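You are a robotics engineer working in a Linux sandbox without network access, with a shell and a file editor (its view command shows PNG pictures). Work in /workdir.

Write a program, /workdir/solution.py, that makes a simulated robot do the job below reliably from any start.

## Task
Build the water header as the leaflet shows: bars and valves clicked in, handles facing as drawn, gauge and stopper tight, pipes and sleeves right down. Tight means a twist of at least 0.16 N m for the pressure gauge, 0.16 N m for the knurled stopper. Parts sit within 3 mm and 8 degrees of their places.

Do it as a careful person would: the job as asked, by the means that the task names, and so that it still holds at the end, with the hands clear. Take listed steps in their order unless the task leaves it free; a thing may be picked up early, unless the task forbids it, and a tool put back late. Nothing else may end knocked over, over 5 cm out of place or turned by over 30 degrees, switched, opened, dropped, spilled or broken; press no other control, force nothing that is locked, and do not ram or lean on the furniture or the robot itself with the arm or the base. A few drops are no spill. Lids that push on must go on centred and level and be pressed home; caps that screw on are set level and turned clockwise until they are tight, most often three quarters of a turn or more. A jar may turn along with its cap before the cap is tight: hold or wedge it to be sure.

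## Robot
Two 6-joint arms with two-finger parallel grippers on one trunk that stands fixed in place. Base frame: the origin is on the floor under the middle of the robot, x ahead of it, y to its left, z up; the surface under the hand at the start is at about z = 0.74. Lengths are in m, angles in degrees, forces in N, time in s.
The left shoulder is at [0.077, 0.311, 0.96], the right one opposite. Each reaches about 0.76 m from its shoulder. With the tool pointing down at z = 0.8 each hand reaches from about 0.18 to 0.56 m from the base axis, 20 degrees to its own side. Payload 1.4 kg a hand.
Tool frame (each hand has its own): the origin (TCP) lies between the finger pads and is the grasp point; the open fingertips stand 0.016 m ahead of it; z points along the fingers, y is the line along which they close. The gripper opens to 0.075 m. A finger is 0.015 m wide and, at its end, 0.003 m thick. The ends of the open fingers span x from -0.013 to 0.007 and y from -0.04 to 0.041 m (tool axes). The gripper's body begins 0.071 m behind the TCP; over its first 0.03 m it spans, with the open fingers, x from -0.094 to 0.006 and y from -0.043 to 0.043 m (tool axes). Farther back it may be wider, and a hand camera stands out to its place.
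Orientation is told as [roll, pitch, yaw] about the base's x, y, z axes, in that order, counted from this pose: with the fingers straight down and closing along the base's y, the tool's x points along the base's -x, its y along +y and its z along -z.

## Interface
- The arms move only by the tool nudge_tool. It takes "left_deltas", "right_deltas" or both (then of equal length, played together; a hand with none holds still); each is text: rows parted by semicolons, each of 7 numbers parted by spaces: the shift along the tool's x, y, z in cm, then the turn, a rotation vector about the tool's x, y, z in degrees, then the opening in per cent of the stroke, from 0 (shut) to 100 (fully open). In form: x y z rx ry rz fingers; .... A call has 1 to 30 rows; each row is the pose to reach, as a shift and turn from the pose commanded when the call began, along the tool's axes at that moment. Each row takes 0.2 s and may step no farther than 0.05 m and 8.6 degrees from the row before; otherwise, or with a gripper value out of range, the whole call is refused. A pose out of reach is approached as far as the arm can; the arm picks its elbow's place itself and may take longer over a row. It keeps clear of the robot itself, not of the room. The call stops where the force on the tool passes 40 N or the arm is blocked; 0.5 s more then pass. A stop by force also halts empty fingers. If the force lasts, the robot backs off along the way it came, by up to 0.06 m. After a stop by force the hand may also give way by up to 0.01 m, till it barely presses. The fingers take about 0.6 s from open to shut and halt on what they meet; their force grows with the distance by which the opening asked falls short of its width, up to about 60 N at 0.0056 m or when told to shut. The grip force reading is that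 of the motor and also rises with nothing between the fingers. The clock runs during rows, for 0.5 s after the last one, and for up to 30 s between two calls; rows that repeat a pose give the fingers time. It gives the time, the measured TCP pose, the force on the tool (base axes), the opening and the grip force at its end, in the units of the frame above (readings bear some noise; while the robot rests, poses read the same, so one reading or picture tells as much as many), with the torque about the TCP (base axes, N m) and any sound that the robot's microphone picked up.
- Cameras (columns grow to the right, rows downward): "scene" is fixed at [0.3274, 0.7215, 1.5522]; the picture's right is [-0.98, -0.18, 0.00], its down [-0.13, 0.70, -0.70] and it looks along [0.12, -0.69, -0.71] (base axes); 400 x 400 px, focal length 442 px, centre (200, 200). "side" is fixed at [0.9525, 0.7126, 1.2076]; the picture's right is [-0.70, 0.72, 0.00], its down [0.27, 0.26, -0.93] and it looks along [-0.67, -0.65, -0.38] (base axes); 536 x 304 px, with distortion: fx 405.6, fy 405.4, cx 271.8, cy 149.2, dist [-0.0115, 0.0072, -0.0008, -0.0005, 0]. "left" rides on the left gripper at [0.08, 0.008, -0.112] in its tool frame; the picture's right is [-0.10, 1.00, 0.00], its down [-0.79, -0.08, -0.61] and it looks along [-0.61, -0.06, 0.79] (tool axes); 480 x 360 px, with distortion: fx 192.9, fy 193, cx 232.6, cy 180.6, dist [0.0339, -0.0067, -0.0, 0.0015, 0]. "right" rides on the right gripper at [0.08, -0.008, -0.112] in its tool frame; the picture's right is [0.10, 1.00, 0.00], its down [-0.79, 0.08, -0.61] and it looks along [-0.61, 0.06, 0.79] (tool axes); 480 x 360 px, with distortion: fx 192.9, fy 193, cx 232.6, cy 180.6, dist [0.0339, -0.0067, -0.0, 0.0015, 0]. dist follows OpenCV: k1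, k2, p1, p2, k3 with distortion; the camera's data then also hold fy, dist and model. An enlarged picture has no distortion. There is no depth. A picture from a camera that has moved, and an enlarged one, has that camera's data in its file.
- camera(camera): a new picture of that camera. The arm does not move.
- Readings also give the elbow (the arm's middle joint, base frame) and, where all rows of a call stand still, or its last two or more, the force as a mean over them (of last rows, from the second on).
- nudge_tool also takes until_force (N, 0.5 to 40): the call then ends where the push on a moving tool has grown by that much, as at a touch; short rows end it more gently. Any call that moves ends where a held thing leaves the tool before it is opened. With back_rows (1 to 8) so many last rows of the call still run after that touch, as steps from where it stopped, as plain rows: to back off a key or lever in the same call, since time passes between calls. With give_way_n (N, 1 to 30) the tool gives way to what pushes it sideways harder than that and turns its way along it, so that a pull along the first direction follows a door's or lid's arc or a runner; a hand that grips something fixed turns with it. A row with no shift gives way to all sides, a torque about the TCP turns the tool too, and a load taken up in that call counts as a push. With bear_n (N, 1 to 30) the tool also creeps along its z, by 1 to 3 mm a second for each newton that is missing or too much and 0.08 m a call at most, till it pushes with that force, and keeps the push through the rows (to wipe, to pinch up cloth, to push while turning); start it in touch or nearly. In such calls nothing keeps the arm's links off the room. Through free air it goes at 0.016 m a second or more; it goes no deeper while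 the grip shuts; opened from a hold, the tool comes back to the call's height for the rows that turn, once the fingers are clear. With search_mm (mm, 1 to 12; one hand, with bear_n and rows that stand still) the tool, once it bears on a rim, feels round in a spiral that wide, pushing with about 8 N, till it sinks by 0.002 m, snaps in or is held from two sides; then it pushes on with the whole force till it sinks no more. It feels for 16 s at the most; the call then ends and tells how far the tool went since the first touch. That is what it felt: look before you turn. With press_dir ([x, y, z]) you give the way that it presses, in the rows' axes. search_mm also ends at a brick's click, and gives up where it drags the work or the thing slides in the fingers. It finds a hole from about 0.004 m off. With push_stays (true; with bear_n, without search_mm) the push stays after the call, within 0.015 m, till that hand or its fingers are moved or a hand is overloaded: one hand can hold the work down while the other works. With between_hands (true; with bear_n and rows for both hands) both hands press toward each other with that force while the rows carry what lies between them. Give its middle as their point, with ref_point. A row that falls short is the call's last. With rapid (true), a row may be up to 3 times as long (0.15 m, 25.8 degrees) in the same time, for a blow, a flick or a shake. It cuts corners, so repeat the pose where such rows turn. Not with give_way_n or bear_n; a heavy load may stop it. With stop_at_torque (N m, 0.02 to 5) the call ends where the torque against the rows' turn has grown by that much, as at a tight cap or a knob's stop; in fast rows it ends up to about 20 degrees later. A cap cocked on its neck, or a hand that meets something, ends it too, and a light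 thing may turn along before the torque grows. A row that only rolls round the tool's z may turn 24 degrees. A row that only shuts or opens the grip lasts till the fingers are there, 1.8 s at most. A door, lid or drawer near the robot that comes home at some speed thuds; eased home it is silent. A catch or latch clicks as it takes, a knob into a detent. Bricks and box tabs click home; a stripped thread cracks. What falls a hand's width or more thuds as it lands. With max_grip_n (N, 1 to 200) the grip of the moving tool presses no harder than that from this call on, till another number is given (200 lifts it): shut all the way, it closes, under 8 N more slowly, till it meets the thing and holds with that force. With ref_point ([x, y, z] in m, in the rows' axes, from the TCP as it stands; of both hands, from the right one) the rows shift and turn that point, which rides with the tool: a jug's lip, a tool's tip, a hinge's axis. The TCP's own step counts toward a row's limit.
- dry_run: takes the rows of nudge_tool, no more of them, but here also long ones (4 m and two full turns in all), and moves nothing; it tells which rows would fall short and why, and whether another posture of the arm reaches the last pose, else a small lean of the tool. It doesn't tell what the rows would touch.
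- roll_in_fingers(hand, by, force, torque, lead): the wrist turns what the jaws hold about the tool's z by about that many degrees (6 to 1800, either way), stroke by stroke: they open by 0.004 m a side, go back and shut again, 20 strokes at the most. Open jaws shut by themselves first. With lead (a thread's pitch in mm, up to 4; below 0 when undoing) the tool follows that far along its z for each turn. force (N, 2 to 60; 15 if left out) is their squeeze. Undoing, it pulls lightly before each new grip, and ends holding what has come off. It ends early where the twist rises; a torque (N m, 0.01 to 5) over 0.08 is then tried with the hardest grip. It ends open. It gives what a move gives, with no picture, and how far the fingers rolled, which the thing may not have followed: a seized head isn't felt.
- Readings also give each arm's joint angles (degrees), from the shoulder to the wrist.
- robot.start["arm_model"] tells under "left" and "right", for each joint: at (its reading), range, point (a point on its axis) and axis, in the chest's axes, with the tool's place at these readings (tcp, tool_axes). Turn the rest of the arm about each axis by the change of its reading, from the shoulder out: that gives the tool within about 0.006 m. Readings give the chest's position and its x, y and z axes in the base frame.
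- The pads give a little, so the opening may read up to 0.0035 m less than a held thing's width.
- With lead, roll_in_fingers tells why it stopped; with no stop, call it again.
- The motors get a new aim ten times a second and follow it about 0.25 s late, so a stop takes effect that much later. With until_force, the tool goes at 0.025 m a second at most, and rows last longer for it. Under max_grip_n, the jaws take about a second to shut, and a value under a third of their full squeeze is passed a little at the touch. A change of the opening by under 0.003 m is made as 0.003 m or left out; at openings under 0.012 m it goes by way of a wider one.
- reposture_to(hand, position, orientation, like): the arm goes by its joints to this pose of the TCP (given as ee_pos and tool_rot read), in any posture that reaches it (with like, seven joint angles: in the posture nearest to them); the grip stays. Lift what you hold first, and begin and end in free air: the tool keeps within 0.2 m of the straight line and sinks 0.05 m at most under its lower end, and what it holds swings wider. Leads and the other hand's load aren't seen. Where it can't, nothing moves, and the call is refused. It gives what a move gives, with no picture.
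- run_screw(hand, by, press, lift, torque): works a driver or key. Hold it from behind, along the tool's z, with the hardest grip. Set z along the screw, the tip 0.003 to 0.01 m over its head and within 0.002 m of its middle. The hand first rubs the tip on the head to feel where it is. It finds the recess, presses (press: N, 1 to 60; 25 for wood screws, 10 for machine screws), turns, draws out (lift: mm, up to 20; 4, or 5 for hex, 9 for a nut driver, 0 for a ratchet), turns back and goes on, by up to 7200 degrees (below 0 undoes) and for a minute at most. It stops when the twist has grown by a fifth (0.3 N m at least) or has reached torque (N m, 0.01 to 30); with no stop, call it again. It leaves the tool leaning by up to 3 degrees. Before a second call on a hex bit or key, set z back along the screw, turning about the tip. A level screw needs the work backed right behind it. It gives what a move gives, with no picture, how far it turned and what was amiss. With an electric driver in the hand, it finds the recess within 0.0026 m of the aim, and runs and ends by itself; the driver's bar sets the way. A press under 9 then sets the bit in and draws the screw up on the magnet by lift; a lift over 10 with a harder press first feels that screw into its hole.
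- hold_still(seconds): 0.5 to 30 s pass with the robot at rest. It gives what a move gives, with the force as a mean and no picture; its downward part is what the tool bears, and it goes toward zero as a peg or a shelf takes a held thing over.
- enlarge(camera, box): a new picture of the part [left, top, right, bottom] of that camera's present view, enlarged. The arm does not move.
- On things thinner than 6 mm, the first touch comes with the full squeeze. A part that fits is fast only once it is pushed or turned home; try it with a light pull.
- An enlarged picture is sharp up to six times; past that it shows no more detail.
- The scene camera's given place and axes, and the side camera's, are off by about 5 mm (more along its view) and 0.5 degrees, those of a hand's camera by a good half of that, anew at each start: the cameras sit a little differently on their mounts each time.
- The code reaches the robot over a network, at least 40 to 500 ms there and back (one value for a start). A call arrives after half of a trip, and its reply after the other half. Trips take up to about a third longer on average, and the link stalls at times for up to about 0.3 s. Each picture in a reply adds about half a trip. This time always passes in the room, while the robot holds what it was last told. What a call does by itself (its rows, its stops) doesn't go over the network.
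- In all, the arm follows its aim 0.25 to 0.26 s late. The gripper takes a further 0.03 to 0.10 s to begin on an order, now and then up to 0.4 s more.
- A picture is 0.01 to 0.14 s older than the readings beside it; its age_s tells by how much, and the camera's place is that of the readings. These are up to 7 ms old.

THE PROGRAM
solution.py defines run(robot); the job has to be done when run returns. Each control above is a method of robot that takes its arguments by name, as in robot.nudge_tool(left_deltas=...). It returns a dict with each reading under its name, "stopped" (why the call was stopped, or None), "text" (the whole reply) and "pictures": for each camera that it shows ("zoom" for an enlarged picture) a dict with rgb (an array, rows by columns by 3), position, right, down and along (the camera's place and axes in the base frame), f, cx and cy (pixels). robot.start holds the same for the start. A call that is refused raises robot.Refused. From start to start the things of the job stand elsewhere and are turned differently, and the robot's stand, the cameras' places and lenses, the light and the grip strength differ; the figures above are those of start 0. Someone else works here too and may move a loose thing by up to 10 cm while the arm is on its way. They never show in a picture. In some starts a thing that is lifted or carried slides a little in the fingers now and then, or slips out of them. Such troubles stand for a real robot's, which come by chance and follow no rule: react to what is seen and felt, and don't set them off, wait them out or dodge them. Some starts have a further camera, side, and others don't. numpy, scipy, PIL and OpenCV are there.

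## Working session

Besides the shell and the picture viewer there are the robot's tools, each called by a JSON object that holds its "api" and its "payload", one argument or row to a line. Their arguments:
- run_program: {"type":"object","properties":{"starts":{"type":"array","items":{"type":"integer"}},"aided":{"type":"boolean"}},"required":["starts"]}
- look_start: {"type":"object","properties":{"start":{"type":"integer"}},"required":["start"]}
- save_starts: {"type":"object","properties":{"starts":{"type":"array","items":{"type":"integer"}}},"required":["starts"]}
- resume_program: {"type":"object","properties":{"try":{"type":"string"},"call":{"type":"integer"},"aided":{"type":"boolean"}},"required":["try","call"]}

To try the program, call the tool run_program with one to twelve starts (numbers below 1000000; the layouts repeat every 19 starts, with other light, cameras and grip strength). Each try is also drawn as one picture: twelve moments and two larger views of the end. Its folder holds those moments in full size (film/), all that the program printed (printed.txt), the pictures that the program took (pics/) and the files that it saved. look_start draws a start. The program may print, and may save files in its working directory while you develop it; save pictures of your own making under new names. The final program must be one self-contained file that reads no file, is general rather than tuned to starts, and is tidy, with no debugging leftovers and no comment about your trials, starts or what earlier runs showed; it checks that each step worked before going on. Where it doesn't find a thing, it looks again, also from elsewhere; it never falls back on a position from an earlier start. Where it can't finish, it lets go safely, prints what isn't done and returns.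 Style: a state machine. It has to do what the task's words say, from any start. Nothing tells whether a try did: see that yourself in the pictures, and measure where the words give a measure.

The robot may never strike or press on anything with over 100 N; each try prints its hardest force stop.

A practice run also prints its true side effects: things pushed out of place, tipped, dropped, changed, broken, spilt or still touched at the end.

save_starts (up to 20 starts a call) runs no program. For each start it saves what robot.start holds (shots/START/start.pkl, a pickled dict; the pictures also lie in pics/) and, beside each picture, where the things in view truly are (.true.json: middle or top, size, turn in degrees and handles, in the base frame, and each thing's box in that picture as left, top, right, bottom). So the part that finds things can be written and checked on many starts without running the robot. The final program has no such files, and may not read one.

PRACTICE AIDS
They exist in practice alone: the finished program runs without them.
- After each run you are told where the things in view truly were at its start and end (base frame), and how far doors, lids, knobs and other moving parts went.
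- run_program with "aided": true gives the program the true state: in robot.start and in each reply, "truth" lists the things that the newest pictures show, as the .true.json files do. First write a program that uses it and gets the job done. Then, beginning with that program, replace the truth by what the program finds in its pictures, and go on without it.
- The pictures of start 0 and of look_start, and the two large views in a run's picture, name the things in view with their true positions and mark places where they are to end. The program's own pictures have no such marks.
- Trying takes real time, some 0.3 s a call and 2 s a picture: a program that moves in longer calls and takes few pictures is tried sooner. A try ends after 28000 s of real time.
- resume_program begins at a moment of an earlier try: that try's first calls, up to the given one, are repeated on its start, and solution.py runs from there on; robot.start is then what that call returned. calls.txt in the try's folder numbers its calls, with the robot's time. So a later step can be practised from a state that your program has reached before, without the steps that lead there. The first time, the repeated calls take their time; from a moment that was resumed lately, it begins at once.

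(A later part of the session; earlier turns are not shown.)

```bash
cd /workdir && ./L 031 330 | grep "SEE\|tap" | sed 's/  */ /g' | head -150
```

```text
[237 282s r7] SEE hover pred [0.25 0.31] land [-0.89 0.9 ] now [-0.72 0.85 6.97] tilt 0.3 q1 -14.69
[238 284s r9] tap [ 0. 0. 0. -0.24 0. -1.02] got [ 0.12 -0.1 0.54 -0.73 0.14 -1.13]
[239 285s r10] tap [0. 0. 0. 0.15 0. 0.48] got [ 0.09 0.01 0.01 0.77 -0.02 0.54]
[240 286s r11] tap [ 0. 0. 0. -0.71 0. -0.56] got [ 0.03 0.01 -0.08 -0.85 0.02 -0.54]
[241 287s r13] tap [ 0. 0. 0. 0.27 0. -0.38] got [-0.04 -0.01 0.59 -0.01 -0.02 -0.41]
[243 287s r14] SEE lined pred [-0.66 -0.01] land [-0.49 -0.4 ] now [-0.46 -0.41 1.14] tilt 0.8 q1 -14.51
[246 289s r18] SEE raised pred [-0.72 -0.54] land [-0.7 -0.47] now [-0.46 -0.59 14.93] tilt 1.0 q1 -14.61
[247 290s r19] tap [ 0. 0. 0. -0.16 0. 0.5 ] got [ 0.11 0.04 0.07 -0.12 0.07 0.48]
[248 291s r20] tap [0. 0. 0. 0. 0. 0.28] got [ 0.03 0.04 -0.05 0.03 -0.03 0.19]
[250 291s r22] SEE lined pred [-0.16 0.01] land [-0.16 0.01] now [ 0.08 -0.11 15.27] tilt 1.4 q1 -14.51
[253 293s r26] SEE DROPPED pred [ 0.83 -0.17] land [ 1.1 -0.2] now [ 0.92 -0.16 -5.13] tilt 0.6 q1 -14.53
[258 298s r34] SEE hover pred [-0.15 0.06] land [ 2.12 -0.73] now [ 2.31 -0.79 8.33] tilt 0.2 q1 -14.36
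[259 300s r36] tap [0. 0. 0. 0.53 0. 0.89] got [ 0.05 -0.1 0.37 0.65 0.24 1. ]
[260 301s r37] tap [ 0. 0. 0. -0.43 0. 0.72] got [ 0.01 -0.01 0. -0.08 -0.02 0.89]
[261 302s r38] tap [ 0. 0. 0. -0.31 0. -0.35] got [-0.01 -0.01 0.04 -0.18 -0.02 -0.23]
[262 303s r40] tap [ 0. 0. 0. -0.11 0. -0.27] got [-0.03 0.02 -0.04 -0.03 0.02 -0.19]
[264 303s r41] SEE lined pred [-0.27 0.01] land [1.88 0.28] now [2.05 0.23 7.16] tilt 0.7 q1 -14.37
[265 304s r43] tap [ 0. 0. 0. 0.45 0. -0.28] got [-0.05 -0.13 0.19 0.84 -0.01 -0.29]
[266 305s r44] tap [ 0. 0. 0. -0.57 0. -0.06] got [-0.02 0. -0.01 -1.01 -0.01 -0.09]
[267 306s r46] tap [0. 0. 0. 0.52 0. 0. ] got [-0.04 -0.02 0.01 0.72 -0. 0.01]
[268 307s r47] tap [ 0. 0. 0. -0.31 0. 0.17] got [ 0.03 0.01 0.34 -0.57 -0.01 0.05]
[270 307s r48] SEE lined pred [ 0.24 -0.07] land [0.31 0. ] now [ 0.43 -0.03 4.7 ] tilt 1.0 q1 -14.45
[271 309s r50] tap [ 0. 0. 0. 0. -0.34 -1.3 ] got [ 0.05 -0.14 0.31 -0.13 -0.21 -1.44]
[272 310s r52] tap [ 0. 0. 0. 0. -0.44 -1.07] got [-0.09 0. 0.19 0.02 -0.66 -1.25]
[273 311s r53] tap [ 0. 0. 0. -0.19 0. -0.39] got [ 0.04 0. 0.78 -0.65 0.09 -0.29]
[274 312s r54] tap [ 0. 0. 0. -0.19 0. 0.15] got [ 0.05 0.03 0.06 -0.1 -0.07 0.06]
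[276 312s r56] SEE lined pred [-0.57 0.09] land [-0.56 0.44] now [-0.56 0.45 -0.28] tilt 1.2 q1 -14.45
[279 314s r59] SEE raised pred [-1.78 0.2 ] land [-5.05 1.08] now [-4.82 0.98 13.47] tilt 0.5 q1 -14.40
[280 315s r60] tap [ 0. 0. 0. -1.21 0.57 0.7 ] got [ 0.08 -0.12 0.35 -1.35 0.79 0.81]
[281 316s r61] tap [0. 0. 0. 0.16 0. 0.41] got [0.04 0. 0.04 0.03 0.05 0.5 ]
[282 317s r62] tap [ 0. 0. 0. 0. -0.28 -1.3 ] got [-0.03 -0.01 0.36 -0.01 -0.26 -1.29]
[283 318s r64] tap [ 0. 0. 0. -0.23 0. 0.05] got [-0.02 0.02 0.03 0.01 -0.02 0.08]
[285 318s r65] SEE lined pred [-1.1 0.02] land [-2.67 -0.23] now [-2.44 -0.33 13.39] tilt 1.4 q1 -14.31
[286 320s r66] tap [ 0. 0. 0. -0.65 0. 0.19] got [ 0.08 -0.14 0.25 -0.84 0.1 0.25]
[287 321s r68] tap [ 0. 0. 0. 0.18 0. -0.25] got [-0.01 -0.03 0.25 0.08 0.01 -0.09]
[288 322s r69] tap [ 0. 0. 0. -0.18 0. -0.16] got [-0.02 0.01 -0.04 -0.06 -0.02 -0.13]
[289 323s r70] tap [0. 0. 0. 0. 0.38 1.3 ] got [-0. 0. 0. 0. 0.4 1.36]
[291 323s r72] SEE lined pred [-0.06 -0. ] land [-0.06 -0.34] now [ 0.17 -0.44 13.52] tilt 1.9 q1 -14.26
[292 324s r73] tap [0. 0. 0. 0. 0. 0.39] got [ 0.04 -0.1 0.3 -0.05 0.02 0.41]
[293 325s r74] tap [0. 0. 0. 0. 0.36 1.3 ] got [-0.04 0.02 -0.05 0.06 0.29 1.39]
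[294 326s r76] tap [ 0. 0. 0. -0.14 0. -0.33] got [ 0.03 -0.05 0.1 -0.07 0.07 -0.47]
[295 328s r77] tap [0. 0. 0. 0. 0. 0.32] got [-0.06 0.03 0.11 0.06 -0.07 0.25]
[297 328s r79] SEE lined pred [-0.97 0.01] land [-0.95 0.14] now [-0.73 0.05 11.79] tilt 1.7 q1 -14.32
[298 329s r80] tap [ 0. 0. 0. -0.24 0. -0.19] got [-0.02 -0.12 0.36 -0.45 0.02 -0.19]
[299 330s r82] tap [0. 0. 0. 0.17 0. 0. ] got [ 0.02 -0.03 0.18 -0.02 -0.03 -0.03]
[301 330s r84] SEE lined pred [0.16 0.07] land [-0.22 0.08] now [-0. -0. 11.16] tilt 2.1 q1 -14.32
[304 332s r87] SEE DROPPED pred [0.17 0.01] land [ 0.28 -0.13] now [ -0.17 -0.05 -11.41] tilt 0.2 q1 -14.34
[309 337s r96] SEE hover pred [1.4 1.1] land [0.61 1.74] now [0.78 1.68 7.92] tilt 0.1 q1 -14.47
[310 338s r97] tap [0. 0. 0. 0.15 0.55 0. ] got [ 0.13 -0.16 0.91 -0.34 0.51 0.03]
[311 339s r98] tap [ 0. 0. 0. -0.1 0. -0.23] got [ 0.03 0.03 0.01 -0.39 -0.02 -0.09]
[312 340s r99] tap [ 0. 0. 0. 0.28 0. -0.23] got [-0. -0.01 0. 0.3 0.04 -0.35]
[313 341s r101] tap [ 0. 0. 0. -0.18 0. 0.27] got [ 0.08 0.02 -0.02 -0.43 0.05 0.15]
[315 341s r102] SEE lined pred [1.66 0.47] land [1.61 0.34] now [1.76 0.29 6.29] tilt 0.7 q1 -14.29
[316 343s r104] tap [ 0. 0. 0. 0.39 0. -0.34] got [ 0.01 0. 0.02 0.81 -0.01 -0.46]
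[317 344s r106] tap [ 0. 0. 0. -0.56 0. 0. ] got [ 0. -0.03 0.41 -0.87 -0.01 0.03]
[318 345s r107] tap [0. 0. 0. 0.16 0. 0. ] got [0.01 0.01 0.01 0.2 0.01 0. ]
[319 346s r108] tap [ 0. 0. 0. -0.2 0. 0. ] got [ 0.02 -0.01 0.03 -0.15 -0.02 -0.04]
[321 346s r110] SEE lined pred [0.3 0.02] land [0.34 0.09] now [0.43 0.07 3.79] tilt 0.9 q1 -14.25
[322 348s r112] tap [ 0. 0. 0. 0.08 0. -0.09] got [-0.04 -0.09 0.13 0.05 0. -0.08]
[324 348s r113] SEE lined pred [0.03 0.03] land [0.33 0.1 ] now [0.43 0.08 3.82] tilt 0.9 q1 -14.29
[325 349s r115] tap [ 0. 0. 0. 0.08 0. -0.1 ] got [-0.01 -0.16 0.26 -0. 0.01 -0.08]
[327 349s r117] SEE lined pred [0.15 0.02] land [-0.2 0.1] now [-0.12 0.08 3.24] tilt 1.0 q1 -14.33
[330 350s r120] SEE DROPPED pred [ 0.39 -0.22] land [ 0.13 -0.11] now [ -0.36 -0.02 -12.22] tilt 1.8 q1 -14.44
[335 355s r128] SEE hover pred [0.29 2.81] land [-0.6 3.69] now [-0.4 3.61 10.56] tilt 0.4 q1 -14.50
[336 357s r130] tap [ 0. 0. 0. -0.14 1.17 0. ] got [ 0.15 -0.17 0.5 -0.31 1.24 0.08]
[337 358s r131] tap [0. 0. 0. 0. 0.32 1.3 ] got [ 0.08 -0.06 0.06 0.03 0.28 1.42]
[338 359s r132] tap [ 0. 0. 0. -0.16 0. -0.91] got [ 0.01 0.06 -0.21 0.11 -0.08 -1.02]
[339 360s r133] tap [ 0. 0. 0. -0.34 0. -0.24] got [ 0.01 -0.05 0.13 -0.09 -0. -0.13]
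[341 360s r135] SEE lined pred [-0.61 0.16] land [-0.1 -0.05] now [ 0.1 -0.12 9.71] tilt 0.9 q1 -14.26
[344 361s r138] SEE DROPPED pred [ 0.44 -0.12] land [ 0.06 -0.21] now [-0.29 -0.15 -9.29] tilt 1.9 q1 -14.31
[349 366s r147] SEE hover pred [0.66 2.27] land [-0.17 3.35] now [ 0.03 3.27 10.88] tilt 0.2 q1 -14.49
[350 368s r148] tap [0. 0. 0. 0. 1.3 1.1] got [ 0.11 -0.15 0.73 -0.28 1.51 1.06]
[351 369s r150] tap [ 0. 0. 0. -0.13 0. 0.7 ] got [ 0.04 0.1 0.3 -0.48 0.01 0.68]
[352 370s r152] tap [ 0. 0. 0. 0. -0.37 -1.3 ] got [ 0.02 -0.02 0.09 -0.02 -0.58 -1.42]
[353 371s r153] tap [ 0. 0. 0. 0. -0.19 -1.27] got [ 0. -0.04 -0. 0.03 -0.04 -1.26]
[355 371s r155] SEE lined pred [-0.07 -0.44] land [ 0.03 -0.05] now [ 0.19 -0.1 7.56] tilt 1.1 q1 -14.34
[358 372s r158] SEE DROPPED pred [ 0.45 -0.34] land [ 0.39 -0.16] now [ -0.19 -0.07 -13.85] tilt 2.5 q1 -14.35
[363 377s r165] SEE hover pred [0.62 2.89] land [-0.2 3.3] now [ 0. 3.22 10.59] tilt 0.4 q1 -14.52
[364 379s r167] tap [0. 0. 0. 0. 1.3 1.24] got [ 0.12 -0.18 0.82 -0.19 1.41 1.25]
[365 380s r168] tap [ 0. 0. 0. -0.36 0. 0.18] got [ 0.01 0.02 0.01 -0.1 -0.01 0.09]
[366 381s r169] tap [ 0. 0. 0. -0.26 0. 0.06] got [ 0.03 -0. -0.01 -0. 0.02 0.01]
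[367 382s r171] tap [ 0. 0. 0. -0.26 0. 0.13] got [ 0.07 -0.01 0.01 -0.36 -0.02 0.06]
[369 382s r172] SEE lined pred [0.4 0.63] land [0.92 0.44] now [1.09 0.38 8.04] tilt 0.5 q1 -14.31
[370 384s r173] tap [ 0. 0. 0. 0.21 0. -0.48] got [ 0.02 -0.09 0.15 0.73 0.01 -0.46]
[371 385s r175] tap [ 0. 0. 0. -0.59 0. -0.09] got [-0.02 0.02 -0.01 -0.73 0.02 -0.08]
[372 386s r176] tap [0. 0. 0. 0.27 0. 0.06] got [-0.08 -0.06 0.05 0.4 -0.01 0.02]
[373 387s r177] tap [ 0. 0. 0. -0.28 0. -0.06] got [ 0.01 -0.01 0.07 -0.04 -0.02 -0.04]
[375 387s r179] SEE lined pred [-1.08 0.05] land [-1.04 0.05] now [-0.86 -0.01 8.79] tilt 0.4 q1 -14.38
[376 388s r181] tap [ 0. 0. 0. -0.26 0. -0.09] got [-0.03 -0.15 0.23 -0.24 0.02 -0.16]
[377 389s r182] tap [ 0. 0. 0. 0. -0.37 -1.3 ] got [ 0.04 0.02 -0.06 0.03 -0.42 -1.41]
[379 389s r184] SEE lined pred [-0.14 -0.08] land [-0.26 0. ] now [-0.07 -0.06 9.36] tilt 1.1 q1 -14.38
[382 391s r188] SEE DROPPED pred [3.63 0.29] land [2.94 0.01] now [ 2.94 0.01 -0.02] tilt 0.9 q1 -14.47
[387 396s r196] SEE hover pred [-0.21 2.31] land [-0.1 3.2] now [0.08 3.14 9.29] tilt 0.2 q1 -14.54
[388 397s r197] tap [0. 0. 0. 0. 1.21 0.71] got [ 0.06 -0.21 0.53 -0.43 1.22 0.99]
[390 397s r199] SEE lined pred [0.05 0.17] land [0.11 0.84] now [0.3 0.76 9.93] tilt 0.3 q1 -14.50
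[391 398s r200] tap [ 0. 0. 0. 0. 0. -0.96] got [ 0.04 -0.09 0.11 -0.01 -0.02 -1.09]
[393 398s r202] SEE lined pred [ 0.08 -0.08] land [ 0.05 -0.07] now [ 0.24 -0.14 10.08] tilt 0.9 q1 -14.48
[396 400s r205] SEE DROPPED pred [ 0.17 -0.18] land [ 0.34 -0.2 ] now [ -0.04 -0.13 -10.06] tilt 2.3 q1 -14.44
```

```bash
cd /workdir && ls && wc -l src/*.py exp/*.py *.py
```

```text
L
build.py
data
debug.py
dev.py
exp
pics
runs
shots
solution.py
src
start0
tmp
   118 src/00_head.py
   202 src/10_solids.py
    72 src/15_shapes.py
   301 src/20_arm.py
     6 src/25_colours.py
   270 src/30_vision.py
    93 src/40_plan.py
   170 src/45_cell.py
    63 exp/base0.py
   127 exp/closeups.py
    14 exp/e1.py
    14 exp/e10.py
    11 exp/e11.py
    12 exp/e12.py
    12 exp/e13.py
    19 exp/e14.py
    28 exp/e15.py
    18 exp/e16.py
    15 exp/e2.py
    14 exp/e3.py
    13 exp/e4.py
    15 exp/e5.py
    12 exp/e6.py
     8 exp/e7.py
    19 exp/e8.py
    18 exp/e9.py
    10 exp/fingers.py
    40 exp/fingers2.py
    50 exp/ident.py
    21 exp/ident_fit.py
    36 exp/ident_reg.py
    25 exp/ident_reg2.py
    39 exp/measure0.py
    74 exp/measure1.py
    33 exp/s17.py
   137 exp/sk.py
    12 exp/t_plan.py
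     8 build.py
    63 debug.py
    18 dev.py
  1494 solution.py
  3724 total
```

```bash
cd /workdir && cat src/00_head.py src/10_solids.py src/15_shapes.py
```

```text
"""Builds the water header of the leaflet with two arms and their hand cameras.

Every thing on the bench has a simple solid model. The models are fitted to the
edges in the pictures, which tells where the parts, the board and the hands
truly are. A state machine then takes the parts through the leaflet's steps.
"""
from itertools import combinations

import numpy as np
import cv2
from scipy.spatial import ConvexHull
from scipy.spatial.transform import Rotation

MM = 0.001
DEG = np.pi / 180
HANDS = ("left", "right")
X, Y, Z = np.eye(3)
BENCH_Z = 0.74
RNG = np.random.default_rng(0)


# ---------------------------------------------------------------- poses

def norm(v):
    return np.sqrt((np.asarray(v) ** 2).sum(-1))


def unit(v):
    return np.asarray(v) / np.maximum(norm(v), 1e-12)[..., None]


def turn(vector):
    """Rotation matrices of rotation vectors."""
    angle = norm(vector)[..., None, None]
    skew = np.cross(np.eye(3), unit(vector)[..., None, :])
    return np.eye(3) + np.sin(angle) * skew + (1 - np.cos(angle)) * skew @ skew


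def turn_vector(matrix):
    return Rotation.from_matrix(matrix.reshape(-1, 3, 3)).as_rotvec().reshape(matrix.shape[:-1])


def transposed(matrix):
    return np.swapaxes(matrix, -1, -2)


def turn_onto(a, b):
    """The shortest rotation that takes direction a to direction b."""
    axis = np.cross(a, b)
    return turn(unit(axis) * np.arctan2(norm(axis), (a * b).sum(-1))[..., None])


def angle_between(a, b):
    return np.arctan2(norm(np.cross(a, b)), (a * b).sum(-1))


def wrap(angle):
    return (angle + np.pi) % (2 * np.pi) - np.pi


def pose(place=(0, 0, 0), axes=np.eye(3)):
    place, axes = np.asarray(place, float), np.asarray(axes)
    out = np.zeros(np.broadcast_shapes(place.shape[:-1], axes.shape[:-2]) + (4, 4))
    out[..., :3, :3], out[..., :3, 3], out[..., 3, 3] = axes, place, 1
    return out


def inverse(frame):
    return np.linalg.inv(frame)


def carry(frame, points):
    """Points given in a frame, told in that frame's parent."""
    points = np.asarray(points, float)
    if points.ndim == 1:
        return frame[..., :3, :3] @ points + frame[..., :3, 3]
    return points @ transposed(frame[..., :3, :3]) + frame[..., None, :3, 3]


def shifted(frame, shift):
    return pose(shift) @ frame


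def twist_about(twist, centre):
    """The motion that turns by twist[3:] about a centre and shifts by twist[:3]."""
    axes = turn(twist[..., 3:])
    return pose(centre + twist[..., :3] - (axes @ centre[..., None])[..., 0], axes)


def turned(frame, vector, centre):
    vector = np.asarray(vector, float)
    return twist_about(np.concatenate([0 * vector, vector], -1), centre) @ frame


def difference(new, old):
    """Shift and turn from one pose to another, in base axes."""
    return np.concatenate([(new - old)[..., :3, 3], turn_vector(new[..., :3, :3] @ transposed(old[..., :3, :3]))], -1)


def blend(a, b, share):
    step = difference(b, a) * np.asarray(share)[..., None]
    return pose(a[:3, 3] + step[..., :3], turn(step[..., 3:]) @ a[:3, :3])


def twist_pose(twist):
    return pose(twist[..., :3], turn(twist[..., 3:]))


def doubt(across, up, lean, spin):
    """Covariance of a pose from its spreads in mm and degrees."""
    return np.diag(np.r_[np.array([across, across, up]) * MM, np.array([lean, lean, spin]) * DEG] ** 2)


def turned_doubt(cov, axes):
    both = np.kron(np.eye(2), axes)
    return both @ cov @ both.T


# ---------------------------------------------------------------- solids

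BENCH, WOOD, BRASS, COPPER, RED, BLUE, DARK, PALE, STEEL, ANY = range(10)


class Solid:
    """A convex block of up to eight faces, or a cylinder along its own z."""

    def __init__(self, material, frame, half, radius=0.0, bore=0.0, corners=None, crisp=1.0):
        self.material, self.frame, self.half = material, frame, half
        self.radius, self.bore, self.crisp = radius, bore, crisp
        self.planes = np.tile([0, 0, 1, -9.0], (8, 1))
        if corners is None:
            self.planes[:2] = [[0, 0, 1, -half[2]], [0, 0, -1, -half[2]]]
            self.reach = np.hypot(radius, half[2])
            self.edges = self.rims()
        else:
            self.hull = ConvexHull(corners)
            first = np.unique(self.hull.equations.round(4) + 0.0, axis=0, return_index=True)[1]
            self.planes[:len(first)] = self.hull.equations[first]
            self.reach = norm(corners).max()
            self.edges = self.creases()

    def rims(self):
        """Rows of point, direction and the two faces' normals, one for each mm of edge."""
        rows = []
        for radius in filter(None, (self.radius, self.bore)):
            out = circle(int(2 * np.pi * radius / MM))
            for end in (Z, -Z):
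                cap = np.broadcast_to(end, out.shape)
                wall = out if radius == self.radius else cap
                rows.append(np.c_[radius * out + self.half[2] * end, np.cross(Z, out), cap, wall])
        return np.vstack(rows)

    def creases(self):
        hull, rows = self.hull, [np.zeros((0, 12))]
        for face, others in enumerate(hull.neighbors):
            for other in others[others > face] if self.crisp else ():
                one, two = hull.equations[[face, other], :3]
                a, b = hull.points[np.intersect1d(hull.simplices[face], hull.simplices[other])]
                count = int(norm(b - a) / MM)
                if one @ two < 0.99 and count > 2:
                    points = np.linspace(a, b, count + 1)[1:-1]
                    rows.append(np.c_[points, np.tile(np.r_[unit(b - a), one, two], (count - 1, 1))])
        return np.vstack(rows)

    def skin(self, step):
        """Points spread over the surface, in the shape's frame."""
        if self.radius:
            ring = circle(max(6, int(2 * np.pi * self.radius / step))) * self.radius
            levels = np.linspace(-1, 1, 2 + int(2 * self.half[2] / step)) * self.half[2]
            points = [ring + z * Z for z in levels] + [ring[::2] / 2 + z * Z for z in levels[[0, -1]]]
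        else:
            points = [self.hull.points]
            for a, b, c in self.hull.points[self.hull.simplices]:
                n = 1 + int(1.3 * max(norm(b - a), norm(c - a), norm(c - b)) / step)
                i, j = np.triu_indices(n + 1)
                points.append(a + np.outer(i / n, b - a) + np.outer(1 - j / n, c - a))
        points = np.vstack(points)
        return carry(self.frame, points[np.unique((1.3 * points / step).round(), axis=0, return_index=True)[1]])


def circle(count):
    angles = np.arange(count) * 2 * np.pi / count
    return np.c_[np.cos(angles), np.sin(angles), 0 * angles]


def block(material, corners, crisp=1.0):
    """The convex hull of corners given in mm."""
    corners = np.array(corners, float) * MM
    low, high = corners.min(0), corners.max(0)
    middle = (low + high) / 2
    return Solid(material, pose(middle), (high - low) / 2, corners=corners - middle, crisp=crisp)


def box(material, xs, ys, zs, crisp=1.0):
    return block(material, [(x, y, z) for x in xs for y in ys for z in zs], crisp)


def nut(material, flats, zs, y=0.0, spin=0.0, crisp=1.0):
    ring = circle(6) @ turn(spin * DEG * Z).T * flats / np.sqrt(3)
    return block(material, np.vstack([ring + [0, y, z] for z in zs]), crisp)


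def rod(material, radius, span, axis=Z, at=(0, 0, 0), bore=0.0, crisp=1.0):
    frame = pose((np.array(at) + axis * np.mean(span)) * MM, turn_onto(Z, axis))
    half = np.array([radius, radius, abs(span[1] - span[0]) / 2]) * MM
    return Solid(material, frame, half, radius * MM, bore * MM, crisp=crisp)


class Shape:
    """Solids joined rigidly."""

    FIELDS = ("material", "frame", "half", "radius", "bore", "crisp", "planes", "reach")

    def __init__(self, solids):
        self.solids = solids
        for name in self.FIELDS:
            setattr(self, name, np.array([getattr(s, name) for s in solids]))
        centres = self.frame[:, :3, 3]
        spans = (abs(self.frame[:, :3, :3]) @ self.half[..., None])[..., 0]
        self.low, self.high = (centres - spans).min(0), (centres + spans).max(0)
        self.middle, self.size = (self.low + self.high) / 2, norm(self.high - self.low) / 2
        self.centroid = np.average(centres, 0, self.half.prod(1))
        self.skins = {}

    def skin(self, step):
        if step not in self.skins:
            self.skins[step] = np.vstack([s.skin(step) for s in self.solids])
        return self.skins[step]


class Body:
    """A shape at a pose; cov tells how well that pose is known (None: exactly)."""

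    def __init__(self, name, shape, frame, cov=None, holder=None):
        self.name, self.shape, self.frame, self.cov, self.holder = name, shape, frame, cov, holder
        self.support, self.seen = 0.0, 0.0

    @property
    def middle(self):
        return carry(self.frame, self.shape.middle)

    def put(self, frame):
        """Gives the body a new pose; its covariance turns with it."""
        if self.cov is not None:
            self.cov = turned_doubt(self.cov, frame[:3, :3] @ self.frame[:3, :3].T)
        self.frame = frame


class Scene:
    """The solids of several bodies in the base frame, for rays and distances."""

    def __init__(self, bodies):
        self.bodies = bodies
        for name in Shape.FIELDS:
            setattr(self, name, np.concatenate([getattr(b.shape, name) for b in bodies]))
        self.solids = [s for b in bodies for s in b.shape.solids]
        self.owner = np.concatenate([[i] * len(b.shape.solids) for i, b in enumerate(bodies)])
        self.frame = np.array([b.frame for b in bodies])[self.owner] @ self.frame
        self.axes, self.centre = self.frame[:, :3, :3], self.frame[:, :3, 3]

    def cast(self, eye, rays):
        """Depth, solid, material and normal of what unit rays from one eye meet first."""
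        towards = self.centre - eye
        slack = (towards ** 2).sum(1) - self.reach ** 2
        ray, solid = np.nonzero(rays @ towards.T > np.where(slack > 0, np.sqrt(abs(slack)), -9))
        start = np.einsum("mi,mij->mj", -towards, self.axes)
        height = (np.einsum("mki,mi->mk", self.planes[..., :3], start) + self.planes[..., 3])[solid]
        start, way = start[solid], np.einsum("ni,nij->nj", rays[ray], self.axes[solid])
        normals = self.planes[solid, :, :3]
        rate = np.einsum("nki,ni->nk", normals, way) + 1e-12
        times = -height / rate
        entries = np.where(rate < 0, times, -9)
        enter, leave = entries.max(1), np.where(rate > 0, times, 9).min(1)
        normal = normals[np.arange(len(ray)), entries.argmax(1)]
        radius = np.where(self.radius[solid] > 0, self.radius[solid], 99)
        a = (way[:, :2] ** 2).sum(1) + 1e-12
        b = (way[:, :2] * start[:, :2]).sum(1)
        square = b * b - a * ((start[:, :2] ** 2).sum(1) - radius ** 2)
        root = np.sqrt(abs(square))
        on_wall = (-b - root) / a > enter
        enter = np.where(on_wall, (-b - root) / a, enter)
        spot = (start + enter[:, None] * way) * [1, 1, 0]
        normal = np.where(on_wall[:, None], unit(spot), normal)
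        material = np.where(norm(spot) < self.bore[solid], DARK, self.material[solid])
        hits = np.nonzero((square > 0) & (enter > 0) & (enter < np.minimum(leave, (root - b) / a)))[0]
        hits = hits[np.argsort(-enter[hits])]
        out = np.full(len(rays), 9.0), np.full(len(rays), -1), np.full(len(rays), ANY), np.zeros_like(rays)
        normal = np.einsum("nij,nj->ni", self.axes[solid[hits]], normal[hits])
        for target, value in zip(out, (enter[hits], solid[hits], material[hits], normal)):
            target[ray[hits]] = value
        return out

    def distance(self, points, limit=0.03):
        """How far each point is from the nearest solid, up to a limit."""
        flat = points.reshape(-1, 3).astype(np.float32)
        out = np.full(len(flat), limit, np.float32)
        spans = (abs(self.axes) @ self.half[..., None])[..., 0] + limit
        lows, highs = self.centre - spans, self.centre + spans
        near = (lows < flat.max(0)).all(1) & (highs > flat.min(0)).all(1)
        columns = np.ascontiguousarray(flat.T)
        for owner in np.unique(self.owner[near]):
            group = np.nonzero(near & (self.owner == owner))[0]
            close = inside_box(columns, lows[group].min(0), highs[group].max(0))
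            nearby = columns[:, close]
            for i in group if len(close) else ():
                chosen = close[inside_box(nearby, lows[i], highs[i])]
                if len(chosen):
                    local = self.axes[i].T @ (flat[chosen] - self.centre[i]).T
                    gap = (self.planes[i, :, :3] @ local + self.planes[i, :, 3:]).max(0)
                    if self.radius[i]:
                        gap = np.maximum(gap, np.hypot(local[0], local[1]) - self.radius[i])
                    out[chosen] = np.minimum(out[chosen], gap)
        return out.reshape(points.shape[:-1])


def inside_box(columns, low, high):
    low, high = low.astype(np.float32)[:, None], high.astype(np.float32)[:, None]
    return np.nonzero(((columns > low) & (columns < high)).all(0))[0]


# ---------------------------------------------------------------- the things of the job (mm)

BAR_HALF = {BLUE: 110, RED: 85}
BAR_ROW = {BLUE: -40.5, RED: 51.3}
BAR_SEAT = {BLUE: 22, RED: 42}


def board_shape():
    solids = [box(WOOD, (-95, 95), (-149.8, 149.8), (0, 11.7))]
    solids += [rod(STEEL, 4, (11.7, 13), at=(x, y, 0), crisp=0.5) for x in (-83, 83) for y in (-138, 138)]
    for colour, half in BAR_HALF.items():
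        x, seat = BAR_ROW[colour], BAR_SEAT[colour]
        for side, wall in ((1, 4), (-1, 18.2)):
            ys = (side * (half - 17), side * (half + 5))
            solids.append(box(colour, (x - 18.6, x + 18.6), ys, (11.7, seat)))
            solids += [box(colour, (x + s * 15, x + s * 18.2), ys, (seat, seat + 18.5)) for s in (-1, 1)]
            solids.append(box(colour, (x - 15, x + 15), (side * (half + 1), ys[1]), (seat, seat + wall)))
    return Shape(solids)


def port_places(colour):
    return np.arange(BAR_HALF[colour] - 25, 50 - BAR_HALF[colour], -50)


def bar_shape(colour):
    half = BAR_HALF[colour]
    return Shape([box(BRASS, (-13.3, 13.3), (0.7 - half, half - 0.7), (-13.3, 13.6)),
                  rod(BRASS, 9, (half - 0.7, half + 9.3), Y), rod(colour, 11.4, (half + 9.3, half + 24.4), Y),
                  box(colour, (-13.6, 13.6), (-24.5, 24.5), (-8.5, 8.5), 0.5),
                  nut(STEEL, 18.6, (13.6, 28), 25 - half)]
                 + [rod(BRASS, 11.6, (13.6, 28), at=(0, y, 0), bore=8) for y in port_places(colour)])


def valve_shape(colour):
    return Shape([rod(COPPER, 7, (0, 13)), nut(BRASS, 21.3, (13, 20)),
                  rod(BRASS, 11.8, (20, 42), crisp=0.6), rod(BRASS, 11.4, (42, 47.8)),
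                  rod(BRASS, 5.6, (47.8, 66)), rod(BRASS, 4.5, (66, 67.4), crisp=0.5),
                  rod(STEEL, 3, (-19, -10), X, (0, 0, 31.7), crisp=0.5),
                  box(colour, (-23.1, -18.5), (-14.2, 14.2), (26.7, 36.7))])


BOARD = board_shape()
BARS = {colour: bar_shape(colour) for colour in (RED, BLUE)}
VALVES = {colour: valve_shape(colour) for colour in (RED, BLUE)}
PIPES = {colour: Shape([rod(colour, 7.8, (0, 80), bore=5.7)]) for colour in (RED, BLUE)}
SLEEVE = Shape([rod(COPPER, 9.3, (0, 15.8), bore=8.2)])
STOPPER = Shape([rod(BRASS, 6, (0, 15)), rod(BRASS, 13.7, (15, 30))])
GAUGE = Shape([rod(BRASS, 6, (0, 12)), rod(BRASS, 8, (12, 20), crisp=0.3), rod(DARK, 22, (20, 41.7)),
               rod(PALE, 20.8, (41.7, 41.9))])
PARTS_TRAY = Shape([box(WOOD, (-100, 110), (-125, 125), (0, 15.7))]
                   + [rod(DARK, 7.5, (15.7, 15.8), at=(0, y, 0)) for y in range(-100, 101, 50)]
                   + [rod(DARK, 6.5, (15.7, 15.8), at=(75, y, 0)) for y in (-50, 50)])
PIPE_TRAY = Shape([box(WOOD, (-105, 105), (-130, 130), (0, 16))])
BENCH_TOP = Shape([box(BENCH, (0, 1100), (-700, 800), (-40, 0), 0)])


def finger_shape(side):
    """One finger, with its pad in the plane y = 0 of the tool frame."""
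    levels = ((15.7, 5.4, -6.5, 0, 2.8), (-8, 4.7, -25.8, 0.3, 7.4), (-39, 6.3, -57.4, 3.3, 18.4),
              (-54, 6.5, -94, 3.3, 23), (-68, 6.5, -94, 3.3, 23))
    return Shape([block(DARK, [(x, side * y, z) for z, front, back, inner, outer in levels[i:i + 2]
                               for x in (front, back) for y in (inner, outer)], float(i < 2)) for i in range(4)])


FINGERS = {side: finger_shape(side) for side in (-1, 1)}
PALM = Shape([box(DARK, (-94, 7), (-43, 43), (-86, -58), 0), rod(DARK, 31, (-195, -86), at=(-44, 0, 0), crisp=0)])
CAMERA_BOX = Shape([box(DARK, (-15, 98), (-20, 20), (-137, -119), 0)])
WRIST_MOTOR = Shape([rod(DARK, 34, (-98, 0), X, crisp=0), box(DARK, (-70, 35), (-35, 35), (-105, -25), 0)])
LINKS = [Shape([rod(PALE, 42, (-30, length + 30), crisp=0)]) for length in (264, 252)]
TRUNK = Shape([box(DARK, (-150, 150), (-420, 420), (780, 905), 0), rod(DARK, 45, (900, 1600), crisp=0)])
```

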